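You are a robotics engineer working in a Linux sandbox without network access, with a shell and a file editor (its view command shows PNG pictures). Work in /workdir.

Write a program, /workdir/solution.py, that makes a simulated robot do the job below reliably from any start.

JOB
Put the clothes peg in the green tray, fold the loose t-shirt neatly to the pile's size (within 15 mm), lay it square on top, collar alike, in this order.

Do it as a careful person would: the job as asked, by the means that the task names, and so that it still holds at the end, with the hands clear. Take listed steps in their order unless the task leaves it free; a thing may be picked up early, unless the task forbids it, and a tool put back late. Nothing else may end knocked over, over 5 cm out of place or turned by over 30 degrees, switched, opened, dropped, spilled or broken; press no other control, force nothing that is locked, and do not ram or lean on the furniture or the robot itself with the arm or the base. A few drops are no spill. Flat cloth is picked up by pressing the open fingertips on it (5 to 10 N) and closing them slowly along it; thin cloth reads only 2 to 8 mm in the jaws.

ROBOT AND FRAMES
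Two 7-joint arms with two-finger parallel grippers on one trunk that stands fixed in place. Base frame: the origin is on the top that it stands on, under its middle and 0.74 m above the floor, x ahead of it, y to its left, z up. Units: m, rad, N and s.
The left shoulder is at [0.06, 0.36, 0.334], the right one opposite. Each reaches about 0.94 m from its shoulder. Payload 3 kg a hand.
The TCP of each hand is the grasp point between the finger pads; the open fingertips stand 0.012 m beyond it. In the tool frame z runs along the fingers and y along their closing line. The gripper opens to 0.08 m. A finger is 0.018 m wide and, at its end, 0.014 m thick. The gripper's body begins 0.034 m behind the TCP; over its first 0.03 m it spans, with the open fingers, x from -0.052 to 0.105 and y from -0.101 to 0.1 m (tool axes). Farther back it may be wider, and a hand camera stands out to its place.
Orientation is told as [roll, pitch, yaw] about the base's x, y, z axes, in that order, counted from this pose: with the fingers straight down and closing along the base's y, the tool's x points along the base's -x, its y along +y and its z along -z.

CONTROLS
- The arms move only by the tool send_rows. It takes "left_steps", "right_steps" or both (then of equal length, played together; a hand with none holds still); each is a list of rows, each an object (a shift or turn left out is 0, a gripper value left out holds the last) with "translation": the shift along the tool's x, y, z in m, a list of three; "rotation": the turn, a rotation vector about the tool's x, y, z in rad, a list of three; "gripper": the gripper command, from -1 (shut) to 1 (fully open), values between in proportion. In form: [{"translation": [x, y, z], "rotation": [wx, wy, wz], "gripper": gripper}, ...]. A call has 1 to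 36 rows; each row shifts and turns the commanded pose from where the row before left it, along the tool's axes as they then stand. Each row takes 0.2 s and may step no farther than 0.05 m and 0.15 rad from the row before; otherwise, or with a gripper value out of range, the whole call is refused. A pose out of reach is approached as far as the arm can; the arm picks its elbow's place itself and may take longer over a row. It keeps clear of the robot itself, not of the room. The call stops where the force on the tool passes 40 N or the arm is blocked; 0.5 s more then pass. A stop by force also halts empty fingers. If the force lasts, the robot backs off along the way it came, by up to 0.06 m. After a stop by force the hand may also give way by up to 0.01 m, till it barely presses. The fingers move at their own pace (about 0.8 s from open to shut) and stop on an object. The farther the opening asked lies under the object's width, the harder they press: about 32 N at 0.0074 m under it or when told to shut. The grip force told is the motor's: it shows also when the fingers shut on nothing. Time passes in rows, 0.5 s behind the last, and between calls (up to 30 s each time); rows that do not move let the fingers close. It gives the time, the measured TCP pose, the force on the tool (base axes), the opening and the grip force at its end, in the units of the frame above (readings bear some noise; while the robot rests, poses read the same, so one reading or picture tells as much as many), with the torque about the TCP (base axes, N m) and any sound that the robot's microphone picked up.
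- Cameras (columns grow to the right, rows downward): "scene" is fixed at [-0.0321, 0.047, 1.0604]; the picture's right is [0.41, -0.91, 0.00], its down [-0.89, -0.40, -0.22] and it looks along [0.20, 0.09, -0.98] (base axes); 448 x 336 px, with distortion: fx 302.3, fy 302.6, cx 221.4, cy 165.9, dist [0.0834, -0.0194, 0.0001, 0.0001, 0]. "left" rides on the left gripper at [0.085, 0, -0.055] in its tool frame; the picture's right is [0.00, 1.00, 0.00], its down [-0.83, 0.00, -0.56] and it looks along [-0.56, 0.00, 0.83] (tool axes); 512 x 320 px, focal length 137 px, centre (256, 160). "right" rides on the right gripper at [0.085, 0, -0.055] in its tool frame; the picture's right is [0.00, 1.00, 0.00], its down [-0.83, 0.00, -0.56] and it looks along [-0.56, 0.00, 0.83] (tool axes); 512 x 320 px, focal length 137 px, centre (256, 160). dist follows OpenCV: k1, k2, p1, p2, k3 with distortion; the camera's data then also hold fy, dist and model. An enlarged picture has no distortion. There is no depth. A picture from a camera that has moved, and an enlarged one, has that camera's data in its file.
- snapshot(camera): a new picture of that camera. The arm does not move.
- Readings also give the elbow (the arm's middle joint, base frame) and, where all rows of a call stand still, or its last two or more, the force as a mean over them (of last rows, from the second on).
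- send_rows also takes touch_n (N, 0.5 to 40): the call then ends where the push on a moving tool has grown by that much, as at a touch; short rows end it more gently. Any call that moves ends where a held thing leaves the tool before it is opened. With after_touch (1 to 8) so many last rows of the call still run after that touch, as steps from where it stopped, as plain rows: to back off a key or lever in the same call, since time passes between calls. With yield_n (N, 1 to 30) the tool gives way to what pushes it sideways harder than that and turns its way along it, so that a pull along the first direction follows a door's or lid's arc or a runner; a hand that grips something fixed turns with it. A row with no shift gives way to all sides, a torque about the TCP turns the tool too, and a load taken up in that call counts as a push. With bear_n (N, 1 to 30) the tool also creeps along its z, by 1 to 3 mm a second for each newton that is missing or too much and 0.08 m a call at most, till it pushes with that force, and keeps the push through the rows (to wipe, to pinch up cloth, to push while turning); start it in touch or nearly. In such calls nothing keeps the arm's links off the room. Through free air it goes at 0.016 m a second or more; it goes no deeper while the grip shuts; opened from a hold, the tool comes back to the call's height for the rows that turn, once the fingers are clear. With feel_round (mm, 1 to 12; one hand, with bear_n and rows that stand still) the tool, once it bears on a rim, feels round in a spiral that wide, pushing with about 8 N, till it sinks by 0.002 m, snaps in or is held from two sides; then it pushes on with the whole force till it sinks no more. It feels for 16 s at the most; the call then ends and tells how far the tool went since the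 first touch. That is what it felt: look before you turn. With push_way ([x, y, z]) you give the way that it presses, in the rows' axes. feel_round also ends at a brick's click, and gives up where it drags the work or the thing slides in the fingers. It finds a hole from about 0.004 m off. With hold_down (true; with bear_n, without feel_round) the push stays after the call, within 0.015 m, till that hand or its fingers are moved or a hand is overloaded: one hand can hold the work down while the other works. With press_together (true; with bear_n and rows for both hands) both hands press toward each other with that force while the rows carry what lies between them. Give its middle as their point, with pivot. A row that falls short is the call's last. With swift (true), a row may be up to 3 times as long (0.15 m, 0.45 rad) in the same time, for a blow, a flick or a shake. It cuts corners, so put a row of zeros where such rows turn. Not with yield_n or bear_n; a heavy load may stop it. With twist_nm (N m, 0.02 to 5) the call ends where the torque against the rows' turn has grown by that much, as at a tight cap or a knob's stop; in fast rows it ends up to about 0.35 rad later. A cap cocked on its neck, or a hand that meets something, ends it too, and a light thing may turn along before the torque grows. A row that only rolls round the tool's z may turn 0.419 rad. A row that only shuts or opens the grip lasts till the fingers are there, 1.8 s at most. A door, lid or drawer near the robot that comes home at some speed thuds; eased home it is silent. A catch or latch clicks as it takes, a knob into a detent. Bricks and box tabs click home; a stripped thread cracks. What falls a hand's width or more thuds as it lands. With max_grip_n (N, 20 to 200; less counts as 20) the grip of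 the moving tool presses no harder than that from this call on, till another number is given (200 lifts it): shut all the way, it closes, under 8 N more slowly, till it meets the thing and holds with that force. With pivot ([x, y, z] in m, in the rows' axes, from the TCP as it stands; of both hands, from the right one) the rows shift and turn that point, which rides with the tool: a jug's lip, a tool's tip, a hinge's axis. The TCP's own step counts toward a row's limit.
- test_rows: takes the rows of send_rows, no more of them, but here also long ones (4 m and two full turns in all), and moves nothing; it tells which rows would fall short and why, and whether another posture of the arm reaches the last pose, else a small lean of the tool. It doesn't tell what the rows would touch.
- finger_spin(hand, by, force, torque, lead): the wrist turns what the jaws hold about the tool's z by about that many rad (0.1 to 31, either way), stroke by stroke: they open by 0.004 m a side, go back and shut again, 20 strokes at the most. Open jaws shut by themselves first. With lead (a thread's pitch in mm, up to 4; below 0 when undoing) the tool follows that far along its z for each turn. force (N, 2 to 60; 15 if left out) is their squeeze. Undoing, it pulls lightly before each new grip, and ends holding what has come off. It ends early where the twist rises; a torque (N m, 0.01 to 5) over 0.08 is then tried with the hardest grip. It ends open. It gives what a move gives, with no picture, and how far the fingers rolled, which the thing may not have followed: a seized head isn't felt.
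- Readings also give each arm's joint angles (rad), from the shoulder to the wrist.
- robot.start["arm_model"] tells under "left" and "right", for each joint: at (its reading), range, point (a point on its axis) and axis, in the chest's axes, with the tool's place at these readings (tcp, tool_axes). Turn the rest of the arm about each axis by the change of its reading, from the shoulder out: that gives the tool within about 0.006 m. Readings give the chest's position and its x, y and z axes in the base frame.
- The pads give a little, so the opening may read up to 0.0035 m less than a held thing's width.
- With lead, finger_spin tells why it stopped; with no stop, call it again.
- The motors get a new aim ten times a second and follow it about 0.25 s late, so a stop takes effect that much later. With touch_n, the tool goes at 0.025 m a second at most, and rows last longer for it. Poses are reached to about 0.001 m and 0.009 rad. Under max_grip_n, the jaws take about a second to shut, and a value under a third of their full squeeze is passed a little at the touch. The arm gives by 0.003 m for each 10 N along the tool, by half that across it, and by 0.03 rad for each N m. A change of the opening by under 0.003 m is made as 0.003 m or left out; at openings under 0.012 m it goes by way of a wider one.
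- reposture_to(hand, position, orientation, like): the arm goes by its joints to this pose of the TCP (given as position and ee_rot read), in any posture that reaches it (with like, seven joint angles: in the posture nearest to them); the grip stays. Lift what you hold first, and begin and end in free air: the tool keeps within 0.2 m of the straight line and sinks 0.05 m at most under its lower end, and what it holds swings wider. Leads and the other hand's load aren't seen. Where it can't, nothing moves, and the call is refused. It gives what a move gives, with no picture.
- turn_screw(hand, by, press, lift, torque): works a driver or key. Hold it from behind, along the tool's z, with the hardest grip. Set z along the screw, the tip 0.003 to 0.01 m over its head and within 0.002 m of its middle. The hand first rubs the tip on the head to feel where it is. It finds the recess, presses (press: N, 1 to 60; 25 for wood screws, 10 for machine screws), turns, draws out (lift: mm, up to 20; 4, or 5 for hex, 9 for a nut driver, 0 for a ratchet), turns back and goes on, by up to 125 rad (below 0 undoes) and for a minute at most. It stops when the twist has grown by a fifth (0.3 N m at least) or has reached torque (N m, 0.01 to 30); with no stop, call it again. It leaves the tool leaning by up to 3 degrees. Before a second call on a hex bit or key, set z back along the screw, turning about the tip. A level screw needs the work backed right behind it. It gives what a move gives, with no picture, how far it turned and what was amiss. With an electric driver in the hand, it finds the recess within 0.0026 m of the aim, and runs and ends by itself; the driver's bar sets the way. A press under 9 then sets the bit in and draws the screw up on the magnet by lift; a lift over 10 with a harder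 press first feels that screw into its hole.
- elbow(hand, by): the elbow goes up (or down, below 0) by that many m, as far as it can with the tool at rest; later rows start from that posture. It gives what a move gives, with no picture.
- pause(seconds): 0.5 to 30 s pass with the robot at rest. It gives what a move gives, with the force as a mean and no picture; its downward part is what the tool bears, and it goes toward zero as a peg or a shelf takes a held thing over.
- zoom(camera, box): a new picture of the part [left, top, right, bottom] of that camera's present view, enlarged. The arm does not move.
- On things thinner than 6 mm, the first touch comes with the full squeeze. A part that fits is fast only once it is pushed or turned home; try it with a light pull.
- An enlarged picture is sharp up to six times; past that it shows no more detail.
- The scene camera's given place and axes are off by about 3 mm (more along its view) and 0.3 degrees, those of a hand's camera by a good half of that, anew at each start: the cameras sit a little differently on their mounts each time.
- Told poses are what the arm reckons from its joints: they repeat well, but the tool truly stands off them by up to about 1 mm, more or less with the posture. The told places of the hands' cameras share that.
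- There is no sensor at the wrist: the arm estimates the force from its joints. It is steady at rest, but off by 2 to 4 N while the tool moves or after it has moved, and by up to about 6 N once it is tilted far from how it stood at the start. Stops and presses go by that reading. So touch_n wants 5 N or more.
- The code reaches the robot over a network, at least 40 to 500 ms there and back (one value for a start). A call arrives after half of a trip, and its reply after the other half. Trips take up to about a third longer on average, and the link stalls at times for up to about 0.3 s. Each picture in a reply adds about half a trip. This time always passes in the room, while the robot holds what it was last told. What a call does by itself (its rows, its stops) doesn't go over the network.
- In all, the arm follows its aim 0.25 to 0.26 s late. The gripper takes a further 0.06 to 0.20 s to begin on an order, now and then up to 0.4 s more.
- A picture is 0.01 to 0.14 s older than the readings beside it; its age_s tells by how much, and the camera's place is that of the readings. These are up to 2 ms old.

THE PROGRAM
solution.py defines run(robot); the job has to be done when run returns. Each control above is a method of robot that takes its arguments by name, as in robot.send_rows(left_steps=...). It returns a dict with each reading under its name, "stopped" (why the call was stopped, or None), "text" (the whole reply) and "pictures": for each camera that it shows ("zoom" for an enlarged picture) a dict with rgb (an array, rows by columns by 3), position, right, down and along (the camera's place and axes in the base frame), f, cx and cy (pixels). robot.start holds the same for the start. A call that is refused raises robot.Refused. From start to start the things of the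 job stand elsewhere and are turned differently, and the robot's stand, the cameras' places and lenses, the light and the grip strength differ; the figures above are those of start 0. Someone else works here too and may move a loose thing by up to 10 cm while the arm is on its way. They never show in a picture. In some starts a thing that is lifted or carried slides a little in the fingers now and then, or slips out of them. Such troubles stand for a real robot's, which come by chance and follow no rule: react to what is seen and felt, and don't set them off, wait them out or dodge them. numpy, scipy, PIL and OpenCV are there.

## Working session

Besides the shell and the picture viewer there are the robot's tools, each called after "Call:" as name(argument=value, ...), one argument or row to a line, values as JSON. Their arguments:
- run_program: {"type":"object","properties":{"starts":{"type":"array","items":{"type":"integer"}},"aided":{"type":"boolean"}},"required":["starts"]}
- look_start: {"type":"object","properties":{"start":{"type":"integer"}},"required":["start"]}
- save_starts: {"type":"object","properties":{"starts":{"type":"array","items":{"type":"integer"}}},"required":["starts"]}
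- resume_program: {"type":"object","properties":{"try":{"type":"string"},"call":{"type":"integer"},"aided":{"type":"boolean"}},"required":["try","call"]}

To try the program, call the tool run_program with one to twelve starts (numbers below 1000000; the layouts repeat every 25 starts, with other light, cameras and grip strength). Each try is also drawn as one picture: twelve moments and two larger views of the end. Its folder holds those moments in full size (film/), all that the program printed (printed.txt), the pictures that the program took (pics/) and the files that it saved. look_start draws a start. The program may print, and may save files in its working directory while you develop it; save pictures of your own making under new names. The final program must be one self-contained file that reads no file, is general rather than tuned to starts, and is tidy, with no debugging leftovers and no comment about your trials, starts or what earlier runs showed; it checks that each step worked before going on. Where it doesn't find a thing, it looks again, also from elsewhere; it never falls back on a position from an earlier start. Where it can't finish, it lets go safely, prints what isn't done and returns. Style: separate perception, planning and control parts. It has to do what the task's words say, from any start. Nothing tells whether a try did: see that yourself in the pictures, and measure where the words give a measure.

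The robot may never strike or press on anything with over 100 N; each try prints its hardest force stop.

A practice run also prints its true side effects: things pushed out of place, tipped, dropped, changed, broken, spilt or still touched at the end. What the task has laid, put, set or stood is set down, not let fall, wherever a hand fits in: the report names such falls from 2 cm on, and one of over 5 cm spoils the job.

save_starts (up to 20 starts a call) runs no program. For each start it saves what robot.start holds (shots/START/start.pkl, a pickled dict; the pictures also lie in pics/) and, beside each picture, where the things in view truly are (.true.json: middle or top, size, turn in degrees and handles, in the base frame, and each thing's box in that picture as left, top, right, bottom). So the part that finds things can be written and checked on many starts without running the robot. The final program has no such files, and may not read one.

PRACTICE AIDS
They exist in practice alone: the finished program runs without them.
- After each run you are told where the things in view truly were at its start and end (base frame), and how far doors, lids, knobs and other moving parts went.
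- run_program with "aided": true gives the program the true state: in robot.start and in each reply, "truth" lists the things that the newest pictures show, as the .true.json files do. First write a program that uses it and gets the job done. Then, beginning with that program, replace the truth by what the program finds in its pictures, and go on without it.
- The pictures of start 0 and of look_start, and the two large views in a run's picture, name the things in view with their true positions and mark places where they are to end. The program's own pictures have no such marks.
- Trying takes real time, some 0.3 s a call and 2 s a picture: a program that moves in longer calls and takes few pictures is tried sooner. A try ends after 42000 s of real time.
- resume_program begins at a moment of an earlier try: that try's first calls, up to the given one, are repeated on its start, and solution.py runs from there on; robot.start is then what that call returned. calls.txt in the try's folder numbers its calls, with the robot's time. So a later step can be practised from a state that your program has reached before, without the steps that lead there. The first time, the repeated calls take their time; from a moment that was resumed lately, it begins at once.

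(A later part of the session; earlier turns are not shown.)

```bash
cd /workdir; cat src/40_arm.py src/10_geom.py
```

```text
# ================================================================ planning: arms

HAND_BALLS = np.array([(0.0, 0.0, -0.075, 0.055), (0.0, 0.065, -0.07, 0.042), (0.0, -0.065, -0.07, 0.042),
                       (0.08, 0.0, -0.065, 0.032), (0.0, 0.0, -0.14, 0.055), (0.0, 0.0, -0.22, 0.06)])
# Balls along the links: the joint they belong to, how far back along the link, how far inward along its axis, radius.
LINK_BALLS = np.array([(1, 0.0, 0.07, 0.06), (1, 0.0, -0.07, 0.06), (1, -0.12, 0.0, 0.058), (1, -0.23, 0.0, 0.058),
                       (3, 0.0, 0.056, 0.058), (3, 0.0, -0.056, 0.058), (5, 0.29, 0.0, 0.06), (5, 0.2, 0.04, 0.052),
                       (5, 0.1, 0.085, 0.042), (5, 0.0, 0.075, 0.055), (5, 0.0, 0.0, 0.055)])
BALL_RADII, LINKS = np.r_[LINK_BALLS[:, 3], HAND_BALLS[:, 3]], len(LINK_BALLS)
HAND_UNDERSIDE = np.array([(0.02, 0.1, -0.036), (-0.02, 0.1, -0.036), (0.02, -0.1, -0.036), (-0.02, -0.1, -0.036),
                           (-0.052, 0.0, -0.036), (0.105, 0.02, -0.038), (0.105, -0.02, -0.038)])
POST_FOOT, POST_RADIUS, POST_LEAN, BASE_RADIUS = np.array([0.0, 0.0]), 0.045, 0.23, 0.085
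COMFORT = 0.03

PINCHING = (0.0, 0.5, 0.2)
SETTING_DOWN = (0.25, 0.5, 0.35)
LOW = (0.45, 0.7, 0.5)
LEANING = (0.35, 0.7, 0.4)
ALOFT = (0.8, 0.9, 0.7)
RIGID = (0.0, 0.0, 0.0)


class Arm:
    """Kinematics of one arm, for many postures at once, and the least-motion rule by which it follows rows."""

    def __init__(self, hand, model, chest):
        self.sense = -1 if hand == "left" else 1
        self.shoulder = SHOULDER[hand]
        self.zero = np.array(model["at"])
        self.limits = np.array(model["range"])
        self.points = np.array(model["point"]) + chest
        self.axes = unit(model["axis"])
        self.skew = np.cross(np.eye(3), self.axes[:, None])
        self.tcp = np.array(model["tcp"]) + chest
        self.tool = np.array(model["tool_axes"]).T

    def forward(self, joints):
        """Points on the joints' axes, these axes, the hand's place and the tool's axes."""
        change = (joints - self.zero)[..., None, None]
        steps = np.eye(3) + np.sin(change) * self.skew + (1 - np.cos(change)) * (self.skew @ self.skew)
        turn, shift, points, axes = np.eye(3), np.zeros(joints.shape[:-1] + (3,)), [], []
        for i in range(7):
            points.append(turn @ self.points[i] + shift)
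            turn = turn @ steps[..., i, :, :]
            axes.append(turn @ self.axes[i])
            shift = points[i] - turn @ self.points[i]
        tool = turn @ self.tool
        return np.stack(points, -2), np.stack(axes, -2), turn @ self.tcp + shift + lean_shift(tool), tool

    def follow(self, joints, position, goal_axes, rounds=2):
        for _ in range(rounds):
            points, axes, tcp, tool = self.forward(joints)
            jacobian = np.concatenate([np.cross(axes, tcp[..., None, :] - points), axes], -1)
            error = np.concatenate([position - tcp, np.cross(tool, goal_axes, axis=-2).sum(-1) / 2], -1)
            step = np.linalg.solve(jacobian.swapaxes(-1, -2) @ jacobian + 1e-4 * np.eye(6), error[..., None])
            step = (jacobian @ step)[..., 0]
            joints = joints + step / np.maximum(np.abs(step).max(-1, keepdims=True) / 0.4, 1)
        return joints

    def posture(self, poses):
        """Joint angles for these poses with the elbow up."""
        bearing = heading(poses[..., :2] - self.shoulder)
        joints = np.zeros(poses.shape[:-1] + (7,)) + [0, 0, 0, 2.1, 0, 1.04, 0]
        joints[..., 0], joints[..., 6] = self.sense * bearing, self.sense * (bearing - poses[..., 5])
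        return self.follow(joints, poses[..., :3], tool_axes(poses[..., 3:]), rounds=7)

    def easy_posture(self, poses):
        """The same with the wrist wound the better way."""
        middle = heading(poses[..., :2] - self.shoulder)[..., None] + 0.78 * self.sense
        return self.posture(np.concatenate([poses[..., :5], middle + wrap(poses[..., 5:] - middle)], -1))

    def pose_at(self, joints):
        _, _, tcp, tool = self.forward(joints)
        angles = Rotation.from_matrix(tool @ FINGERS_DOWN).as_euler("xyz")
        return np.r_[tcp, angles[:2], self.yaw_of(joints, angles[2])]

    def yaw_of(self, joints, yaw):
        """The yaw counted through as the wrist's joints have turned."""
        rough = self.sense * (joints[0] + joints[2] - joints[6] - joints[4] * math.cos(joints[5]))
        return rough + wrap(yaw - rough)

    def shape(self, joints):
        """Centres of the balls that stand in for links and hand, points under the hand's body, and the TCP."""
        points, axes, tcp, tool = self.forward(joints)
        joint, back, inward = LINK_BALLS[:, 0].astype(int), LINK_BALLS[:, 1:2], LINK_BALLS[:, 2:3]
        links = points[..., joint, :] + self.sense * (inward * axes[..., joint, :] - back * axes[..., np.minimum(joint + 1, 4), :])
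        on_tool = lambda local: (tcp - lean_shift(tool))[..., None, :] + local @ tool.swapaxes(-1, -2)
        return np.concatenate([links, on_tool(HAND_BALLS[:, :3])], -2), on_tool(HAND_UNDERSIDE), tcp


def tip_rise(pitch):
    """How much higher a leaning hand has to be for its fingertips to stand as low as an upright one's."""
    return 0.009 * abs(math.sin(pitch))


def cut(waypoints, counts):
    """Divides each leg of waypoints (..., n, 6) into that many equal steps; the first waypoint stays."""
    at = np.r_[0, np.concatenate([i + np.arange(1, n + 1) / n for i, n in enumerate(counts)] or [[]])]
    weights = np.maximum(1 - np.abs(at[:, None] - np.arange(waypoints.shape[-2])), 0)
    return weights @ waypoints


def steps_needed(paths, step, turn):
    legs = np.abs(np.diff(np.stack(list(paths)), axis=1))
    need = np.maximum(np.linalg.norm(legs[..., :3], axis=-1) / step, np.linalg.norm(legs[..., 3:], axis=-1) / turn)
    return np.maximum(np.ceil(need.max(0) - 0.01), 1).astype(int)


def likely_lean(hand, paths):
    """A first guess at the roll and pitch by which a hand reaches far out or close in, and avoids the other one."""
    path = paths[hand]
    out = path[:, :2] - SHOULDER[hand]
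    lean = unit(out) * np.interp(dist(out, 0), (0.18, 0.33, 0.74, 0.9), (-0.55, 0, 0, 0.75))[:, None]
    if len(paths) == 2:
        across = paths[OTHER[hand]][:, :2] - path[:, :2]
        lean += unit(across) * np.interp(dist(across, 0), (0.1, 0.22), (0.3, 0))[:, None]
    ahead = direction(path[:, 5])
    return np.stack([(lean * left_of(ahead)).sum(-1), -(lean * ahead).sum(-1)], -1)


def is_barred(failed, hand, joints, goal):
    """Whether a swing has failed before with the other arm where it is: once from here, or twice from elsewhere."""
    alike = lambda a, b: np.abs(a - b).max() < 0.1
    return sum(1 + alike(then[hand], joints[hand]) for mover, then, aim in failed
               if mover == hand and alike(aim, goal) and alike(then[OTHER[hand]], joints[OTHER[hand]])) >= 2


class ArmPlanner:
    """Chooses how the hands lean and turn along given paths so that the arms stay clear of everything."""

    def __init__(self, arms, room):
        self.arms, self.room = arms, room
        self.random = np.random.default_rng(0)

    def room_spare(self, hand, joints, balls, underside):
        """Room to spare (m) between one arm and the things around it, one figure per kind of thing."""
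        limits, flat, z = self.arms[hand].limits, balls[..., :2], balls[..., 2]
        column = lambda centre, top: np.hypot(dist(flat, centre), np.maximum(z - top, 0)) - BALL_RADII
        before_limit = np.minimum(joints - limits[:, 0], limits[:, 1] - joints) - 0.055
        spare = [self.room.wall_gap(flat) - BALL_RADII - 0.028,
                 column(POST_FOOT, 0.1) - 0.034,
                 np.hypot(flat[..., 0] + POST_LEAN * (z - 0.11), flat[..., 1]) - BALL_RADII - 0.036,
                 column(SHOULDER[OTHER[hand]], 0.3) - BASE_RADIUS - 0.018,
                 column(SHOULDER[hand], 0.34)[..., LINKS - 2:] - BASE_RADIUS - 0.022,
                 z[..., :LINKS] - BALL_RADII[:LINKS] - 0.05,
                 2 * (underside[..., 2] - 0.018),
                 np.minimum(0.2 * before_limit, 0.6 * before_limit)]
        for thing in self.room.things():
            spare.append(np.maximum(thing.gap(underside[..., :2]) - 0.02, 4 * (underside[..., 2] - thing.height - 0.004)))
            if thing.height > 0.08:
                spare.append(np.hypot(np.maximum(thing.gap(flat), 0), np.maximum(z - thing.height, 0)) - BALL_RADII - 0.02)
        return np.stack([s.min(-1) for s in spare], -1)

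    def spare(self, joints, goals=None):
        """Room to spare for postures of both arms; a TCP short of its goal counts as lack of room."""
        balls, parts = {}, []
        for hand in joints:
            balls[hand], underside, tcp = self.arms[hand].shape(joints[hand])
            if goals is None or hand in goals:
                parts.append(self.room_spare(hand, joints[hand], balls[hand], underside))
            if goals and hand in goals:
                short = dist(tcp, goals[hand])[..., None]
                parts.append(np.maximum(2 * COMFORT - 15 * short, 0.008 - 2 * short))
        if len(balls) == 2:
            a, b = balls.values()
            squares = (a * a).sum(-1)[..., None] + (b * b).sum(-1)[..., None, :] - 2 * a @ b.swapaxes(-1, -2)
            gaps = np.sqrt(np.maximum(squares, 0)) - BALL_RADII[:, None] - BALL_RADII
            parts.append(gaps.min((-1, -2))[..., None] - 0.012)
        shape = np.broadcast_shapes(*[p.shape[:-1] for p in parts])
        return np.concatenate([np.broadcast_to(p, shape + p.shape[-1:]) for p in parts], -1)

    def rehearse(self, joints, tracks):
        """Room to spare along tracks (tries, steps, 6). An arm without joints starts with its elbow up."""
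        trails = {hand: q for hand, q in joints.items() if hand not in tracks}
        for hand, track in tracks.items():
            arm, axes, trail = self.arms[hand], tool_axes(track[..., 3:]), []
            q = np.tile(joints[hand], (len(track), 1)) if hand in joints else arm.posture(track[:, 0])
            for i in range(track.shape[1]):
                q = arm.follow(q, track[:, i, :3], axes[:, i])
                trail.append(q)
            trails[hand] = np.stack(trail, 1)
        return self.spare(trails, {hand: track[..., :3] for hand, track in tracks.items()})

    def route(self, joints, paths, slack, twist=0.0, either_way=True):
        """Bends the waypoints' angles within slack, and turns each hand by up to twist over its whole path.

        With either_way, a hand without joints may also be half a turn round.
        Returns the waypoints and the least room to spare along them."""
        paths = {hand: np.array(path, float) for hand, path in paths.items()}
        slack, counts = np.array([*slack, (0, 0, twist)], float), steps_needed(paths.values(), 0.07, 0.35)
        options = []
        for hand, path in paths.items():
            turned = path[:, 5] - heading(path[:, :2] - SHOULDER[hand])
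            middle = round((0.78 * self.arms[hand].sense - turned.mean()) / math.pi - 0.5)
            options.append([0] if hand in joints else [m for m in (middle, middle + 1) if either_way or m % 2 == 0])
        turns = np.repeat(list(itertools.product(*options)), 2, axis=0)
        bends, weights = np.zeros(turns.shape + slack.shape), np.r_[np.ones(len(slack) - 1), 0.4 * len(slack)][:, None]
        for i, hand in enumerate(paths):
            guess = (likely_lean(hand, paths) - paths[hand][:, 3:5]) / np.maximum(slack[:-1, :2], 1e-3) * (slack[:-1, :2] > 0)
            bends[::2, i, :-1, :2] = np.clip(guess, -1, 1) * (1 - 2 * (turns[::2, i, None, None] % 2))
        for generation in itertools.count():
            tries = {hand: np.tile(path, (len(turns), 1, 1)) for hand, path in paths.items()}
            for i, hand in enumerate(paths):
                tries[hand][..., 3:5] *= 1 - 2 * (turns[:, i, None, None] % 2)
                tries[hand][..., 3:] += bends[:, i, :-1] * slack[:-1] + bends[:, i, -1:] * slack[-1]
                tries[hand][..., 5] += math.pi * turns[:, i, None]
            spare = self.rehearse(joints, {hand: cut(t, counts) for hand, t in tries.items()})
            lack = np.maximum(1 - spare / COMFORT, 0) ** 2 + 4 * np.maximum(0.2 - spare / COMFORT, 0) ** 2
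            cost = lack.max(1).sum(-1) + lack.mean(1).sum(-1) + 0.6 * (weights * bends ** 2).sum((1, 3)).mean(-1)
            order = np.argsort(cost)[:12]
            least = float(spare[order[0]].min())
            hopeless = least < -0.1 + 0.004 * generation and generation >= 4
            if cost[order[0]] < 0.15 or not slack.any() or hopeless or generation >= (8 if least > 0.008 else 18):
                return {hand: t[order[0]] for hand, t in tries.items()}, least
            parents = order[(self.random.random((72, len(paths))) ** 2 * len(order)).astype(int)]
            columns = np.arange(len(paths))
            noise = self.random.normal(size=(72, len(paths)) + slack.shape)
            noise[:, :, :-1] = ndimage.gaussian_filter1d(noise[:, :, :-1], 0.8, axis=2) + 0.5 * self.random.normal(
                size=noise[:, :, :1].shape)
            spread = 0.7 * 0.86 ** generation * self.random.random((72, len(paths), 1, 3))
            turns = np.concatenate([turns[order], turns[parents, columns]])
            bends = np.concatenate([bends[order], np.clip(0.97 * bends[parents, columns] + spread * noise, -1, 1)])

    def spare_for(self, moves, part=slice(None)):
        """The room that the best of some two-handed moves leaves over a part of its waypoints."""
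        best = -1.0
        for move in moves:
            paths, slack = move.in_full()
            if best < 0.008:
                best = max(best, self.route({}, {hand: path[part] for hand, path in paths.items()}, slack[part], move.twist)[1])
        return best

    def choose(self, moves, staying=None, enough=0.008, most=12):
        """The first of the moves that has enough room, or else the one with most.

        Returns it with its waypoints and the postures of the arms that have no part in it."""
        best = (-0.006, None)
        for move in itertools.islice(moves, most):
            paths, slack = move.in_full()
            idle = staying or {OTHER[hand]: self.park(OTHER[hand], path[1, :2], self.arms[hand].easy_posture(path))
                               for hand, path in paths.items() if OTHER[hand] not in paths}
            route, spare = self.route(idle, paths, slack, move.twist, move.either_way)
            if spare > best[0]:
                best = (spare, (move, route, idle))
            if spare > enough:
                break
        if best[1] is None:
            raise NoRoom("there is no room for the arms to make a move")
        return best[1]

    def standing_spare(self, poses):
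        """Room to spare for one arm or both at each of many poses."""
        poses = {hand: np.array(some, float) for hand, some in poses.items()}
        return self.spare({hand: self.arms[hand].easy_posture(some) for hand, some in poses.items()},
                          {hand: some[..., :3] for hand, some in poses.items()}).min(-1)

    def swing_spare(self, joints, hand, goal):
        """Least room to spare while one arm goes to a posture by its joints, leaving out tight ends."""
        trail = joints[hand] + np.linspace(0, 1, 21)[:, None] * (goal - joints[hand])
        tcp = self.arms[hand].forward(trail)[2]
        spare = self.spare({**joints, hand: trail}, {hand: tcp})
        sag = tcp[:, 2].min() - min(tcp[0, 2], tcp[-1, 2], 0.13) + 0.04
        return min(float((spare - np.minimum(spare[[0, -1]].min(0) - 0.004, 0)).min()), sag)

    def park(self, hand, spot, busy):
        """A posture that keeps the arm clear of the room and of the other arm's busy postures, and away from a spot."""
        arm = self.arms[hand]
        poses = np.array([pose(arm.shoulder + reach * direction(bearing), z, bearing)
                          for bearing in -arm.sense * np.linspace(-1.2, 2.2, 18)
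                          for reach, z in ((0.42, 0.3), (0.52, 0.3), (0.33, 0.36), (0.36, 0.6))])
        postures = arm.posture(poses)
        spare = self.spare({hand: postures[:, None], OTHER[hand]: busy[None]}, {hand: poses[:, None, :3]}).min(1)
        outwards = -arm.sense * wrap(poses[:, 5] - heading(spot - arm.shoulder))
        return postures[np.argmax(60 * np.minimum(spare.min(-1), 0.02) + 15 * np.minimum(spare[:, -1], 0.1)
                                  - np.abs(outwards - 1.45) - poses[:, 2])]

    def viewpoint(self, spot, height, hands, staying):
        """A hand and a posture in which its camera looks down on a spot, from as near that height as can be."""
        options = np.array(list(itertools.product(np.linspace(-1.5, 1.5, 7), (0.0, 0.06, 0.12), (0.0, 0.06, 0.12, 0.2, -0.06))))
        best = []
        for hand in hands:
            bearing = heading(spot - SHOULDER[hand])
            poses = np.array([pose(spot + 0.04 * direction(bearing + turn) - back * direction(bearing), height - lower,
                                   bearing + turn, pitch=0.25) for turn, lower, back in options])
            postures = self.arms[hand].posture(poses)
            spare = self.spare({**staying, hand: postures}, {hand: poses[:, :3]}).min(-1)
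            cost = np.abs(options) @ [0.02, 1.5, 1.0] - 30 * np.minimum(spare, COMFORT)
            best.append((cost.min(), hand, postures[cost.argmin()]))
        return min(best, key=lambda option: option[0])[1:]

    def way_out(self, joints, hand, start, height, wanted):
        """Waypoints on which a hand rises to a height and draws back till its arm has the room wanted."""
        shifts = np.vstack([(0, 0), *[reach * direction(np.arange(8) * math.pi / 4) for reach in (0.07, 0.15)]])
        first = raised(start, max(start[2], 0.08))
        paths = np.array([[start, first, pose(start[:2] + shift, height, start[5] + turn, lean * start[4], lean * start[3])]
                          for shift in shifts for lean in (1.0, 0.4) for turn in (0.0, 0.5, -0.5)])
        spare = self.rehearse(joints, {hand: cut(paths, [1, 5])})
        on_way = (spare - np.minimum(spare[:, :1] - 0.004, 0)).min((1, 2))
        effort = np.abs(paths[:, 2] - raised(start, height)) @ [0.08, 0.08, 0, 0.005, 0.005, 0.008]
        return paths[np.argmax(2 * np.minimum(on_way, 0.004) + np.minimum(spare[:, -1].min(-1), wanted) - effort), 1:]

    def swing_path(self, hand, start, goal):
        """The waypoints that the hand passes when its arm goes from one posture to another by the joints."""
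        return [self.arms[hand].pose_at(start + share * (goal - start)) for share in np.linspace(0.125, 1, 8)]

    def detours(self, hand, posture):
        """Postures higher than this one and swung away from the other arm."""
        arm = self.arms[hand]
        at = arm.pose_at(posture)
        bearing, reach = heading(at[:2] - arm.shoulder), np.clip(dist(at[:2], arm.shoulder), 0.4, 0.6)
        poses = np.array([pose(arm.shoulder + reach * direction(bearing - arm.sense * swing), 0.3,
                               bearing - arm.sense * swing + 0.7 * (at[5] - bearing)) for swing in (0.0, 0.5, 1.0)])
        postures = arm.posture(poses)
        return list(postures[self.spare({hand: postures}, {hand: poses[:, :3]}).min(-1) > 0])

    def transit(self, joints, goals, barred, least):
        """The shortest series of one-arm swings (hand, posture) to the goals, or None; an arm without a goal stays."""
        stops = {hand: [joints[hand]] for hand in HANDS}
        for hand, goal in goals.items():
            if np.abs(goal - joints[hand]).max() > 0.03:
                stops[hand].append(goal)
        end = tuple(len(stops[hand]) - 1 for hand in HANDS)
        for hand in goals:
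            stops[hand] += [detour for stop in stops[hand] for detour in self.detours(hand, stop)]
        postures = lambda state: {hand: stops[hand][i] for hand, i in zip(HANDS, state)}
        queue, reached = [(0.0, (0, 0), ())], set()
        while queue:
            cost, state, moves = heapq.heappop(queue)
            if state in reached:
                continue
            if moves:
                before, hand = moves[-1]
                goal = postures(state)[hand]
                if is_barred(barred, hand, postures(before), goal) or self.swing_spare(postures(before), hand, goal) < least:
                    continue
            reached.add(state)
            if state == end:
                states = [before for before, _ in moves[1:]] + [state]
                return [(hand, postures(after)[hand]) for (_, hand), after in zip(moves, states)]
            for side, hand in enumerate(HANDS):
                for i, stop in enumerate(stops[hand]):
                    after = (i, state[1]) if side == 0 else (state[0], i)
                    if after not in reached:
                        length = 1 + 0.2 * np.abs(stop - stops[hand][state[side]]).max()
                        heapq.heappush(queue, (cost + length, after, moves + ((state, hand),)))
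        return None
import collections
import contextlib
import functools
import heapq
import itertools
import math

import cv2
import numpy as np
from scipy import ndimage, optimize
from scipy.spatial.transform import Rotation

cv2.setNumThreads(1)

HANDS = ("left", "right")
OTHER = {"left": "right", "right": "left"}
SHOULDER = {"left": np.array([0.06, 0.36]), "right": np.array([0.06, -0.36])}
FINGERS_DOWN = np.diag([-1.0, 1.0, -1.0])
FULL_OPENING, TIP_LENGTH = 0.08, 0.012


class Trouble(Exception):
    """A step did not work out; the message says which."""


class NoRoom(Trouble):
    """A step could not be planned; nothing was touched."""


# ================================================================ geometry

def unit(v):
    v = np.asarray(v, float)
    return v / np.maximum(np.linalg.norm(v, axis=-1, keepdims=True), 1e-9)


def heading(v):
    v = np.asarray(v)
    return np.arctan2(v[..., 1], v[..., 0])


def direction(angle):
    return np.stack([np.cos(angle), np.sin(angle)], -1)


def left_of(v):
    return np.asarray(v)[..., ::-1] * [-1, 1]


def wrap(angle, period=2 * math.pi):
    return (angle + period / 2) % period - period / 2


def dist(a, b):
    return np.linalg.norm(np.asarray(a, float) - b, axis=-1)


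def turn_2d(angle):
    c, s = math.cos(angle), math.sin(angle)
    return np.array([[c, -s], [s, c]])


def pose(xy, z, yaw, pitch=0.0, roll=0.0):
    """A hand's pose: x, y, z of the TCP when upright; roll, pitch and yaw about the fingertips."""
    return np.array([xy[0], xy[1], z, roll, pitch, yaw], float)


def raised(hand_pose, z):
    return np.r_[hand_pose[:2], z, hand_pose[3:]]


def tool_axes(angles):
    angles = np.asarray(angles, float)
    turns = Rotation.from_euler("xyz", angles.reshape(-1, 3)).as_matrix()
    return turns.reshape(angles.shape + (3,)) @ FINGERS_DOWN


def lean_shift(axes):
    """What has to be added to the TCP of a hand with these axes to get the place in its pose."""
    return TIP_LENGTH * (axes[..., 2] + [0, 0, 1])


class Box:
    """A rectangle on the table: centre, heading of its first axis, size along both axes, height."""

    def __init__(self, centre, angle, size, height=0.0):
        self.centre, self.angle = np.array(centre, float), float(angle)
        self.size, self.height = np.array(size, float), height

    def local(self, points):
        return (np.asarray(points) - self.centre) @ turn_2d(self.angle)

    def world(self, points):
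        return np.asarray(points) @ turn_2d(self.angle).T + self.centre

    def corners(self):
        return self.world(np.array([[1, 1], [-1, 1], [-1, -1], [1, -1]]) * self.size / 2)

    def gap(self, points):
        """Distance from the outline, below 0 inside."""
        over = np.abs(self.local(points)) - self.size / 2
        return np.linalg.norm(np.maximum(over, 0), axis=-1) + np.minimum(over.max(-1), 0)
```

```bash
cd /workdir; tail -n 75 runs/056_start59/calllog.txt | cut -c1-260; tail -n 30 runs/056_start59/calls.txt | cut -c1-200; ls runs/056_start59 runs/056_start59/pics | tail -40
```

```text
#214 send_rows 13 cpu 0.0 real 9.2s t=391.7
    left p=[0.4508, 0.2334, 0.0504] rot=[0.0, 0.0, 0.789] F=[-2.0, 3.7, 4.9] w=0.0755 g=0.0 J=[0.494, 0.274, -0.141, 2.663, 0.178, 0.211, 0.972]
#215 send_rows 4 cpu 0.0 real 2.5s t=393.1
    left p=[0.4495, 0.2333, 0.1996] rot=[-0.002, -0.002, 0.789] F=[-1.4, -0.9, -1.2] w=0.0751 g=0.0 J=[0.536, -0.195, -0.229, 2.674, -0.073, 0.658, 1.157]
#216 reposture_to left cpu 0.0 real 2.3s t=395.4
    left p=[0.4948, 0.2215, 0.3485] rot=[0.002, 0.246, -0.311] F=[-1.1, -0.7, -0.5] w=0.0751 g=0.0 J=[0.309, -0.138, 0.002, 2.145, -0.002, 1.381, 0.0]
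#217 reposture_to right cpu 0.0 real 1.1s t=396.5
    right p=[0.4473, -0.5234, 0.2995] rot=[-0.003, 0.004, -0.401] F=[0.8, -0.3, 1.4] w=0.0201 g=0.1 J=[-0.396, -0.344, -0.002, 2.525, -0.003, 0.963, 0.007]
#218 snapshot left cpu 0.0 real 0.4s t=None
#219 zoom left cpu 0.0 real 0.4s t=None
    TRUTH {'name': 'orange t-shirt', 'centre': [0.247, 0.059, 0.014], 'corners': [[0.209, -0.079, 0.002], [0.382, 0.052, 0.01], [0.263, 0.19, 0.031], [0.111, 0.041, 0.003]], 'top_z': 0.041, 'own_corners': [[0.229, -0.012, 0.008], [0.176, 0.04, 0.009], [0.194, 
[219 4m] < see_pile Box([0.467 0.255],-145,[0.227 0.193])
[219 4m] choose [0.059] 1 {'left': ([0.469, 0.257], [0.452, 0.232])}
#220 reposture_to left cpu 0.1 real 1.9s t=398.6
    left p=[0.4689, 0.2575, 0.1647] rot=[0.002, 0.002, -0.246] F=[-1.2, -0.3, 0.7] w=0.0751 g=0.0 J=[0.269, -0.066, -0.023, 2.653, -0.005, 0.557, 0.005]
#221 send_rows 2 cpu 0.0 real 0.9s t=399.6
    left p=[0.4687, 0.2574, 0.0906] rot=[-0.003, -0.003, -0.246] F=[-2.3, 0.4, 1.8] w=0.0751 g=0.1 J=[0.26, 0.154, -0.012, 2.656, 0.019, 0.326, -0.016]
#222 send_rows 3 cpu 0.0 real 3.3s t=402.2
[222 5m] STOPPED send_rows stopped in row 3 (left hand): the force on the tool changed by as much as was asked; the commanded pose now lies on the row's line, as far along as the tool got
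    left p=[0.4682, 0.2568, 0.0522] rot=[0.0, 0.0, -0.248] F=[-0.6, -0.3, 3.3] w=0.0751 g=0.2 J=[0.264, 0.281, -0.012, 2.635, 0.014, 0.227, -0.01]
    TEXT stopped in row 3 (left hand): the force on the tool changed by as much as was asked; the commanded pose now lies on the row's line, as far along as the tool got
#223 send_rows 3 cpu 0.0 real 2.8s t=403.4
    left p=[0.4524, 0.2321, 0.0525] rot=[0.0, 0.0, -0.138] F=[0.4, 2.1, 2.4] w=0.0751 g=0.1 J=[0.349, 0.267, -0.028, 2.662, 0.031, 0.211, 0.154]
#224 send_rows 4 cpu 0.0 real 1.9s t=404.8
    left p=[0.4524, 0.2313, 0.1992] rot=[0.0, -0.003, -0.139] F=[0.4, -0.1, -1.1] w=0.0751 g=0.1 J=[0.353, -0.18, -0.038, 2.665, -0.012, 0.654, 0.187]
#225 reposture_to left cpu 0.0 real 1.4s t=406.5
    left p=[0.4947, 0.2215, 0.3489] rot=[-0.002, 0.248, -0.309] F=[-1.4, -0.1, -1.1] w=0.0751 g=0.1 J=[0.354, -0.136, -0.045, 2.142, -0.005, 1.384, 0.003]
#226 snapshot left cpu 0.0 real 0.4s t=None
#227 zoom left cpu 0.0 real 0.4s t=None
    TRUTH {'name': 'orange t-shirt', 'centre': [0.247, 0.059, 0.014], 'corners': [[0.209, -0.079, 0.002], [0.382, 0.052, 0.01], [0.263, 0.19, 0.031], [0.111, 0.041, 0.003]], 'top_z': 0.041, 'own_corners': [[0.229, -0.012, 0.008], [0.176, 0.04, 0.009], [0.194, 
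[227 5m] < see_pile Box([0.458 0.241],-142,[0.226 0.194])
    route choose arms@2/8:-0.000
    route choose l.limit@1/8:0.000 arms@1/8:0.002
    route choose arms@1/8:-0.009 l.under@2/8:0.007
    route choose l.limit@2/8:0.007
[227 5m] choose [-0.0, 0.0, -0.009, 0.007] 4 {'left': ([0.258, 0.174], [0.505, 0.378]), 'right': ([0.359, 0.053], [0.603, 0.255])}
#228 reposture_to left cpu 3.6 real 5.1s t=412.2
    left p=[0.2387, 0.202, 0.1279] rot=[-0.281, 0.704, -0.869] F=[-2.1, -0.5, -0.6] w=0.0751 g=0.0 J=[0.513, -0.028, 0.12, 2.73, 0.14, 1.182, -0.234]
#229 reposture_to right cpu 0.0 real 2.9s t=415.1
    right p=[0.3821, 0.0188, 0.1308] rot=[-0.314, -0.124, 1.918] F=[1.6, -0.7, -1.0] w=0.0201 g=0.0 J=[0.906, 0.182, -0.101, 2.595, -0.426, 0.033, -0.665]
#230 send_rows 6 cpu 0.0 real 6.1s t=416.9
    left p=[0.2603, 0.1715, 0.0559] rot=[0.002, 0.229, -0.707] F=[-1.1, -0.9, -0.3] w=0.0326 g=0.0 J=[0.565, 0.052, 0.18, 2.944, -0.005, 0.375, 0.045]
    right p=[0.3598, 0.051, 0.0554] rot=[0.0, -0.159, 1.949] F=[0.5, 0.5, 0.4] w=0.032 g=0.0 J=[0.538, 0.44, 0.351, 2.4, -0.026, 0.253, -1.073]
#231 send_rows 3 cpu 0.0 real 13.1s t=418.0
    left p=[0.2694, 0.1842, 0.0204] rot=[-0.007, 0.159, -0.644] F=[-4.2, -3.0, 11.0] w=0.0333 g=1.1 J=[0.562, 0.218, 0.096, 2.955, -0.089, 0.129, 0.101]
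    right p=[0.3751, 0.0572, 0.0206] rot=[0.004, -0.213, 1.953] F=[-1.2, -2.7, 7.9] w=0.0323 g=1.1 J=[0.478, 0.576, 0.377, 2.334, -0.024, 0.183, -1.138]
#232 send_rows 5 cpu 0.0 real 31.7s t=419.6
    left p=[0.2611, 0.172, 0.0206] rot=[-0.002, 0.157, -0.641] F=[1.6, 2.6, 10.7] w=0.0061 g=10.1 J=[0.602, 0.218, 0.11, 2.951, -0.077, 0.129, 0.147]
    right p=[0.3619, 0.0513, 0.0208] rot=[-0.007, -0.215, 1.955] F=[4.6, 1.7, 6.8] w=0.0044 g=16.2 J=[0.485, 0.557, 0.379, 2.382, -0.026, 0.14, -1.126]
[232 6m] shut {'left': '61/11N', 'right': '44/7N'}
    route refit l.limit@1/6:0.006
#233 send_rows 19 cpu 0.5 real 102.5s t=424.4
    left p=[0.4889, 0.3711, 0.0637] rot=[-0.4, -0.143, -0.705] F=[0.8, -2.4, 1.2] w=0.0041 g=6.1 J=[-0.023, 0.314, -0.084, 2.445, 0.648, 0.698, -1.405]
    right p=[0.5868, 0.2388, 0.0641] rot=[-0.007, -0.368, 1.908] F=[-0.7, -0.3, 3.8] w=0.0037 g=15.7 J=[0.52, 1.14, 0.442, 1.122, -0.08, 0.78, -1.166]
#234 snapshot left cpu 0.0 real 1.7s t=None
#235 snapshot right cpu 0.0 real 4.2s t=None
#236 send_rows 1 cpu 0.0 real 25.8s t=425.7
    left p=[0.489, 0.3712, 0.064] rot=[-0.396, -0.145, -0.705] F=[1.5, -1.7, 0.9] w=0.0303 g=0.0 J=[-0.023, 0.312, -0.082, 2.447, 0.649, 0.693, -1.407]
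    right p=[0.5872, 0.2384, 0.0636] rot=[0.002, -0.37, 1.904] F=[1.0, -0.8, 2.0] w=0.0296 g=0.1 J=[0.518, 1.145, 0.443, 1.114, -0.077, 0.791, -1.168]
#237 send_rows 3 cpu 0.0 real 16.9s t=426.9
    left p=[0.5097, 0.3814, 0.0677] rot=[-0.464, 0.044, -0.869] F=[-1.8, 0.4, -0.8] w=0.0303 g=0.1 J=[0.038, 0.412, -0.148, 2.246, 0.347, 0.937, -1.241]
    right p=[0.6043, 0.25, 0.067] rot=[0.002, -0.487, 1.974] F=[-0.7, -1.2, 0.1] w=0.0299 g=0.0 J=[0.496, 1.265, 0.525, 0.922, -0.035, 0.878, -1.316]
#238 send_rows 6 cpu 0.0 real 11.4s t=428.6
    left p=[0.4845, 0.4089, 0.1829] rot=[-0.353, 0.396, -1.098] F=[-2.5, 0.4, 0.0] w=0.0303 g=0.0 J=[0.161, 0.148, -0.202, 2.265, -0.168, 1.227, -0.977]
    right p=[0.6317, 0.2175, 0.1829] rot=[0.045, -0.478, 2.033] F=[0.5, 0.8, 0.2] w=0.0299 g=0.0 J=[0.445, 1.147, 0.555, 0.812, -0.026, 1.185, -1.356]
#239 reposture_to right cpu 0.0 real 3.8s t=432.9
    right p=[0.4469, -0.5227, 0.2998] rot=[0.0, 0.002, -0.398] F=[2.4, -0.2, -0.8] w=0.0299 g=0.0 J=[-0.384, -0.347, -0.012, 2.529, -0.007, 0.962, 0.005]
#240 reposture_to left cpu 0.0 real 1.8s t=435.0
    left p=[0.4992, 0.2277, 0.4071] rot=[0.001, 0.248, -0.293] F=[-1.5, -0.3, -0.8] w=0.0303 g=0.1 J=[0.319, -0.155, -0.024, 2.014, -0.005, 1.531, 0.003]
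#241 snapshot left cpu 0.0 real 0.5s t=None
#242 zoom left cpu 0.0 real 0.4s t=None
    TRUTH {'name': 'orange t-shirt', 'centre': [0.47, 0.247, 0.054], 'corners': [[0.451, 0.112, 0.037], [0.602, 0.254, 0.049], [0.484, 0.373, 0.052], [0.336, 0.246, 0.043]], 'top_z': 0.073, 'own_corners': [[0.446, 0.17, 0.05], [0.392, 0.225, 0.049], [0.408, 0.
[242 9m]   final [[103, 43], [107, -34], [49, -77], [57, 56], [132, -6]] z 25 rect [[137, 90], [-70, 82], [-59, -85], [136, -86]] 0.073 0.27 pile err [47 -2] -2.6
[242 9m] < stack_fault 0.034
[242 9m] END
211 388.6 s send_rows
212 391.7 s send_rows
213 393.1 s send_rows
214 395.4 s reposture_to
215 396.5 s reposture_to
216 396.5 s snapshot
217 396.6 s zoom
218 398.6 s reposture_to
219 399.6 s send_rows
220 402.2 s send_rows
221 403.4 s send_rows
222 404.8 s send_rows
223 406.5 s reposture_to
224 406.6 s snapshot
225 406.6 s zoom
226 412.2 s reposture_to
227 415.1 s reposture_to
228 416.9 s send_rows
229 418.0 s send_rows
230 419.6 s send_rows
231 424.4 s send_rows
232 424.5 s snapshot
233 424.6 s snapshot
234 425.7 s send_rows
235 426.9 s send_rows
236 428.6 s send_rows
237 432.9 s reposture_to
238 435.0 s reposture_to
239 435.0 s snapshot
240 435.1 s zoom
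194_left.json
194_left.png
195_zoom.json
195_zoom.png
207_left.json
207_left.png
208_right.json
208_right.png
217_left.json
217_left.png
218_zoom.json
218_zoom.png
227_left.json
227_left.png
228_zoom.json
228_zoom.png
235_left.json
235_left.png
236_zoom.json
236_zoom.png
244_left.json
244_left.png
245_zoom.json
245_zoom.png
253_left.json
253_left.png
254_zoom.json
254_zoom.png
262_left.json
262_left.png
263_zoom.json
263_zoom.png
271_left.json
271_left.png
272_right.json
272_right.png
278_left.json
278_left.png
279_zoom.json
279_zoom.png
```

```bash
cd /workdir; cat src/30_cloth.py; grep -n "PILE_HEIGHT *=\|PILE_HEIGHT,.*=" src/*.py; sed -n '/^def find_pile/,/^def find_tray/p' src/20_see.py; cat dev/mk.sh dev/fl.sh dev/raw.py dev/sv.py dev/ed.py
```

```text
# ================================================================ perception: the loose shirt

BODY_WIDTH, SHIRT_LENGTH, UNFURLED_AREA, LARGEST_FOLD = 0.318, 0.43, 0.087, (0.231, 0.189)
Corner = collections.namedtuple("Corner", "point inward angle")


def hidden_by(box, view, picture, z):
    """The part of a top view at height z that a box covers in the picture."""
    eye = np.asarray(picture["position"])
    corners = np.vstack([eye[:2] + (box.corners() - eye[:2]) * (eye[2] - z) / (eye[2] - h) for h in (0, box.height)])
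    cells = (view.area.local(corners) + view.area.size / 2) / view.step
    mask = np.zeros(view.seen.shape, "u1")
    return cv2.fillConvexPoly(mask, cv2.convexHull(cells[:, ::-1].round().astype("i4")), 1) > 0


def find_cloth(picture, spot, room, z=0.004):
    """The largest patch of cloth on the table that is not the pile, or None."""
    view = TopView(picture, around(spot, 0.96), z)
    hidden = view.grown(hidden_by(room.pile, view, picture, z) | hidden_by(room.tray, view, picture, z), 0.008)
    plain = (view.warmth > CLOTH_WARMTH) & ~hidden & (room.table.gap(view.points) < 0.012)
    blobs = view.blobs(view.opened(view.closed(plain, 0.004), 0.003), 0.004)
    return Cloth(view, blobs[0], plain) if blobs else None


class Cloth:
    """The outline of a patch of cloth, running anticlockwise, and what can be told from it."""

    def __init__(self, view, mask, plain):
        self.area, self.step = view.area, view.step
        self.outline = ndimage.gaussian_filter1d(view.outline(mask), 1.0, axis=0, mode="wrap")
        self.centre, self.size = view.points[mask].mean(0), mask.sum() * view.step ** 2
        if (left_of(self.outline - self.centre) * np.roll(self.outline - self.centre, -1, 0)).sum() < 0:
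            self.outline = self.outline[::-1]
        self.whole = not (view.grown(mask, 0.006) & ~view.seen).any()
        self.shows_print = (view.opened(mask & ~plain, 0.004).sum() * view.step ** 2) > 3e-4
        self.depths = (ndimage.distance_transform_edt(mask) - ndimage.distance_transform_edt(~mask)).astype("f4") * view.step

    def depth(self, points):
        """How far points lie inside the outline; below 0 outside."""
        cells = (self.area.local(points) + self.area.size / 2) / self.step
        return ndimage.map_coordinates(self.depths, cells.reshape(-1, 2).T, order=1, mode="nearest").reshape(cells.shape[:-1])

    def farthest(self, way):
        return self.outline[np.argmax(self.outline @ way)]

    def corners(self, widest=2.45):
        span = round(0.03 / self.step)
        before, after = (np.roll(self.outline, shift, 0) - self.outline for shift in (span, -span))
        angles = (heading(before) - heading(after)) % (2 * math.pi)
        sharpest = (angles == ndimage.minimum_filter1d(angles, span + 1, mode="wrap")) & (angles < widest)
        return [Corner(self.outline[i], direction(heading(after[i]) + angles[i] / 2), angles[i]) for i in np.flatnonzero(sharpest)]

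    def hem(self):
        """The two corners between which a straight edge of the body's width runs, with square sides; or None."""
        found = []
        for a, b in itertools.permutations([corner.point for corner in self.corners()], 2):
            side = np.linspace(0.02, 0.17, 10)[:, None] * unit(left_of(b - a))
            misfit = np.abs(self.depth(np.vstack([np.linspace(a, b, 20), a + side, b + side]))).mean()
            if 0.8 < dist(a, b) / BODY_WIDTH < 1.1 and misfit < 0.014 and self.size > UNFURLED_AREA:
                found.append((misfit, a, b))
        return min(found, key=lambda option: option[0])[1:] if found else None


class Shape:
    """An outline measured along an axis that runs from the hem toward the collar; across is to its left."""

    def __init__(self, outline, origin, angle):
        self.outline, self.frame = outline, Box(origin, angle, (0, 0))
        self.along, self.across = self.frame.local(outline).T

    def at(self, along, across):
        return self.frame.world([along, across])

    def edge(self, side, low, high):
        """Where one long edge lies across the axis, at even steps between two places along it."""
        near = np.abs(self.along - np.linspace(low, high, 9)[:, None]) < 0.004
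        return side * np.where(near, side * self.across, 0).max(1)

    def middle(self, low, high):
        return (self.edge(1, low, high) + self.edge(-1, low, high)) / 2

    def width(self, low, high):
        return self.edge(1, low, high) - self.edge(-1, low, high)

    def end(self, side, low, high):
        """Where one end lies along the axis, at even steps between two places across it."""
        near = np.abs(self.across - np.linspace(low, high, 9)[:, None]) < 0.004
        return side * np.where(near, side * self.along, -1).max(1)

    def neck(self, side=1):
        """The middle between the two tips of the collar at one end, along and across."""
        tips = [np.argmax(np.where(np.abs(self.across - 0.055 * sign) < 0.04,
                                   side * self.along + 0.2 * sign * self.across, -1)) for sign in (1, -1)]
        return self.along[tips].mean(), self.across[tips].mean()

    def centred(self, low, high):
        """The same cloth, measured along the middle between its long edges and from its near end on."""
        slope, offset = np.polyfit(np.linspace(low, high, 9), self.middle(low, high), 1)
        turned = Shape(self.outline, self.at(0, offset), self.frame.angle + math.atan(slope))
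        return Shape(self.outline, turned.at(np.median(turned.end(-1, -0.07, 0.07)), 0), turned.frame.angle)


def spread_shape(cloth, hem):
    shape = Shape(cloth.outline, (hem[0] + hem[1]) / 2, heading(hem[1] - hem[0]) + math.pi / 2).centred(0.03, 0.21)
    along, across = shape.neck()
    return Shape(cloth.outline, shape.frame.centre, shape.frame.angle + np.clip(across / max(along, 0.2), -0.05, 0.05))


def lies_flat(shape, tolerance):
    """Whether the body shows its full width and length, straight, with the shoulders out."""
    length, off_middle = shape.neck()
    sides = [np.abs(side * shape.edge(side, 0.03, 0.2) - BODY_WIDTH / 2).mean() for side in (1, -1)]
    shoulders = [side * shape.edge(side, 0.27, 0.34).mean() for side in (1, -1)]
    return (abs(length - SHIRT_LENGTH) < 1.5 * tolerance and abs(off_middle) < tolerance and max(sides) < tolerance
            and min(shoulders) > BODY_WIDTH / 2 - tolerance and shape.width(0.03, 0.2).mean() > BODY_WIDTH - 0.8 * tolerance)


def strip_fault(strip, width):
    """By how much (m) a shirt with its sides folded in misses the width, straight edges or a collar in the middle."""
    length, off_middle = strip.neck()
    upper = strip.width(0.22, length - 0.05)
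    return max(np.ptp(strip.across) - width, width - 0.004 - upper.mean(), width + 0.006 - np.ptp(strip.across),
               0.8 * abs(off_middle), 0.5 * abs(length - SHIRT_LENGTH))


def package_fault(package, length, width):
    """By how much (m) a folded shirt is too wide, has its fold askew or has its hem stand out past the collar."""
    return max(np.ptp(package.across) - width - 0.004, 0.7 * np.ptp(package.end(-1, -0.07, 0.07)),
               package.along.max() - length - 0.015)


def stack_fault(picture, pile):
    """By how much (m) the shirt on the pile stands out over its edges or has its print off the middle."""
    view = TopView(picture, around(pile.centre, 0.5, pile.angle), pile.height + 0.014)
    plain = view.warmth > CLOTH_WARMTH
    blob = nearest_blob(view, view.blobs(view.opened(plain, 0.003), 0.01), pile.centre)
    prints = [] if blob is None else view.blobs(view.opened(blob & ~plain, 0.008), 0.0015)
    if not prints:
        return 1.0
    over = (np.abs(view.local[blob]) - pile.size / 2).max()
    misfit = np.abs(np.ptp(view.local[blob], axis=0) - pile.size).max()
    return max(over, misfit, 0.7 * abs(view.local[prints[0]][:, 1].mean()))


def fresh_corners(cloth, tried):
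    """The corners, first those that are sharp and far from some points."""
    return sorted(cloth.corners(2.7), key=lambda corner: 0.02 * corner.angle - dist(tried, corner.point).min())


def corners_near(cloth, points):
    """The corners that lie close to some points, or None."""
    found = [min((corner.point for corner in cloth.corners(2.7)), key=functools.partial(dist, point)) for point in points]
    return found if dist(found, points).max() < 0.05 else None


def outer_corners(cloth, shape):
    """The corners of a laid-out shirt that stand farthest out toward its sleeves."""
    return [max(cloth.corners(2.7), key=lambda corner: shape.frame.local(corner.point) @ [0.45, side]) for side in (1, -1)]


def tail_corner(cloth, drawn):
    """The last tip of cloth that has been drawn out in a direction."""
    tip = cloth.farthest(-drawn)
    corners = [corner for corner in cloth.corners(2.3) if (corner.point - tip) @ drawn < 0.025]
    return min(corners, key=lambda corner: corner.angle * 0.02 + corner.point @ drawn, default=Corner(tip, drawn, math.pi))


def sleeve_tips(cloth, held):
    """For a shirt that was laid down by two points across its body: the deepest corner and the held one far from it."""
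    corners = cloth.corners(2.7)
    down = unit(left_of(held[1] - held[0]))
    down = down * np.sign((cloth.centre - held[0]) @ down)
    anchor = max(held, key=lambda point: dist(point, cloth.farthest(down)))
    way = down + 0.8 * unit(sum(held) - 2 * anchor)
    near = min(corners, key=lambda corner: dist(corner.point, anchor) + 0.01 * corner.angle)
    deep = [corner for corner in corners if (corner.point - anchor) @ down > 0.12] or corners
    return near, max(deep, key=lambda corner: corner.point @ way - 0.02 * corner.angle)
src/20_see.py:94:PEG_SIZE, PEG_HEIGHT, TRAY_HEIGHT, PILE_HEIGHT, UNKNOWN_HEIGHT = (0.074, 0.011), 0.017, 0.028, 0.042, 0.15
def find_pile(picture, spot, height=PILE_HEIGHT):
    """The box round a folded shirt, its first axis toward the collar, and the share of the box that the shirt fills."""
    view = TopView(picture, around(spot, 0.5), height - PILE_HEIGHT / 2, 0.001)
    cloth = ndimage.binary_fill_holes(view.warmth > CLOTH_WARMTH)
    depth = ndimage.distance_transform_edt(cloth) * view.step
    core = nearest_blob(view, view.blobs(depth > 0.055, 1e-4), spot)
    if core is None:
        return None, 0.0
    blob = cloth & (ndimage.distance_transform_edt(~core) * view.step < 0.09)
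    blob = view.blobs(view.opened(blob, 0.008), 0)[0]
    if (view.grown(blob, 0.003) & ~view.seen).any():
        return None, 0.0
    points = view.points[blob]
    box = box_around(points, height=height)
    for _ in range(2):
        along, across = box.local(view.outline(blob)).T
        sides = [(np.abs(along) < 0.35 * box.size[0]) & (sign * across > 0) for sign in (1, -1)]
        slope = np.mean([np.polyfit(along[side], across[side], 1)[0] for side in sides])
        box = box_around(points, box.angle + slope, height)
    along = box.local(points)[:, 0]
    if along[np.abs(along) > box.size[0] / 2 - 0.02].mean() > 0:
        box.angle = wrap(box.angle + math.pi)
    return box, len(points) * view.step ** 2 / box.size.prod()


def find_peg(picture, area, allowed, z=0.0):
    """The peg as a tan bar in an area, among the points allowed; None if there is no such bar."""
    view = TopView(picture, area, z + 0.8 * PEG_HEIGHT)
    cloth = view.grown(sum(view.blobs(view.warmth > CLOTH_WARMTH + 0.13, 0.002), ~view.seen), 0.006)
    tan = np.clip(view.warmth, 0, 0.25) * (view.brightness > 0.3) * (view.greenness < 0.03)
    free, offsets = (~cloth).astype("f4"), np.stack(np.mgrid[-25:26, -25:26], -1) * view.step
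    mean = lambda kernel: (cv2.filter2D(tan.astype("f4") * free, -1, kernel.astype("f4"))
                           / np.maximum(cv2.filter2D(free, -1, kernel.astype("f4")), 0.6 * kernel.sum()))
    angles, scores = np.radians(np.arange(0, 180, 7.5)), []
    for angle in angles:
        along, across = np.moveaxis(offsets @ turn_2d(angle), -1, 0)
        inside = [mean((np.abs(across) < 0.004) & (np.abs(along - at) < 0.015)) for at in (-0.015, 0.015)]
        beside = [mean((np.abs(across - at) < 0.004) & (np.abs(along) < 0.03)) for at in (-0.017, 0.017)]
        scores.append(np.minimum(*inside) - np.maximum(*beside))
    scores = np.array(scores) * (view.seen & ~cloth & allowed(view.points))
    turn, *at = np.unravel_index(scores.argmax(), scores.shape)
    if scores.max() < 0.11:
        return None
    rough = Box(view.points[tuple(at)], area.angle + angles[turn], (PEG_SIZE[0] + 0.03, PEG_SIZE[1] + 0.012))
    points = view.points[(rough.gap(view.points) < 0) & ~cloth & (tan > tan[tuple(at)] - 0.5 * scores.max())]
    return Box(points.mean(0), long_axis(points), PEG_SIZE, PEG_HEIGHT) if len(points) > 40 else None
cd /workdir; cat src/[1-7]0_*.py dev/hooks.py $1 > solution.py
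grep 'shape\|truth\|shut\|final\|STOP\|!\|fault\|Error' /workdir/runs/$1/log.txt | sed 's/Shape(Box([^)]*))//; s/\] *\[/][/g; s/  */ /g' | cut -c1-260
import sys,glob,cv2,os,numpy as np
T=[]; S=int(os.environ.get('S',480)); H=S*5//8
for a in sys.argv[1:]:
    r,s,ns=a.split(':')
    for n in ns.split(','):
        f=glob.glob(f'/workdir/runs/{r}_start{s}/pics/{int(n):03d}_*.png')[0]; im=cv2.imread(f); k=min(S/im.shape[1],H/im.shape[0]); im=cv2.resize(im,None,fx=k,fy=k,interpolation=cv2.INTER_AREA)[:H,:S]; c=np.zeros((H,S,3),'u1'); c[:im.shape[0],:im.shape[1]]=im; cv2.putText(c,f'{s}:{n}',(3,14),0,0.5,(0,0,0),1); T.append(c)
W=min(int(os.environ.get('W',4)),len(T)); T+=[T[0]*0]*(-len(T)%W)
cv2.imwrite('/tmp/t.png',np.vstack([np.hstack(T[i:i+W]) for i in range(0,len(T),W)]))
from lib import *
T=[]; z=float(os.environ.get('Z',0.046)); step=0.001
for a in sys.argv[1:]:
    r,s,*k=a.split(':'); d=glob.glob(f'/workdir/runs/{r}_start{s}')+glob.glob(f'/workdir/runs/{r}_start{s}_*')
    LL=[x for x in looks_of(d[0]) if x[0]['stage']=='stack']
    for L,f in ([LL[int(i)] for i in k[0].split(',')] if k else LL):
        p=loadpic(f); pile=room_of(L).pile; v=TopView(p,around(pile.centre,0.32,pile.angle),z,step)
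        im=np.ascontiguousarray(np.clip(v.tint*190,0,255).astype('u1')[::-1,::-1,::-1]); px=lambda q:(int((0.16-q[1])/step),int((0.16-q[0])/step))
        tp=Box(**L['true_pile']) if L.get('true_pile') else pile
        cv2.polylines(im,[np.array([px(q) for q in pile.local(Box(tp.centre,tp.angle,(0.229,0.189)).corners())])],True,(0,0,0),1)
        t=L['truth']
        if t:
            for q,col in zip(t['own_corners']+[t['neck']]+t['corners'],[(255,0,0)]*2+[(0,160,0)]*2+[(255,0,255)]+[(0,0,0)]*4): cv2.circle(im,px(pile.local(np.array(q[:2]))),3,col,-1)
        cv2.drawMarker(im,px(pile.local(np.array(p['position'][:2]))),(255,255,0),0,10)
        cv2.putText(im,f"{r}:{s}:{L['n']} h{p['position'][2]:.2f}",(2,12),0,0.45,(0,0,0),1); T.append(im[:320,:320])
W=min(int(os.environ.get('W',4)),len(T)); T+=[T[0]*0]*(-len(T)%W)
cv2.imwrite('/tmp/t.png',np.vstack([np.hstack(T[i:i+W]) for i in range(0,len(T),W)]))
def sub(p,*pairs):
    p='/workdir/'+p; s=open(p).read()
    for a,b in zip(pairs[::2],pairs[1::2]):
        assert s.count(a)==1,(p,a,s.count(a)); s=s.replace(a,b)
    open(p,'w').write(s)
def between(p,a,b,new):
    p='/workdir/'+p; s=open(p).read(); assert s.count(a)==1,(a,s.count(a)); i=s.index(a); j=s.index(b,i+1) if b else len(s)
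    open(p,'w').write(s[:i]+new+s[j:])
```

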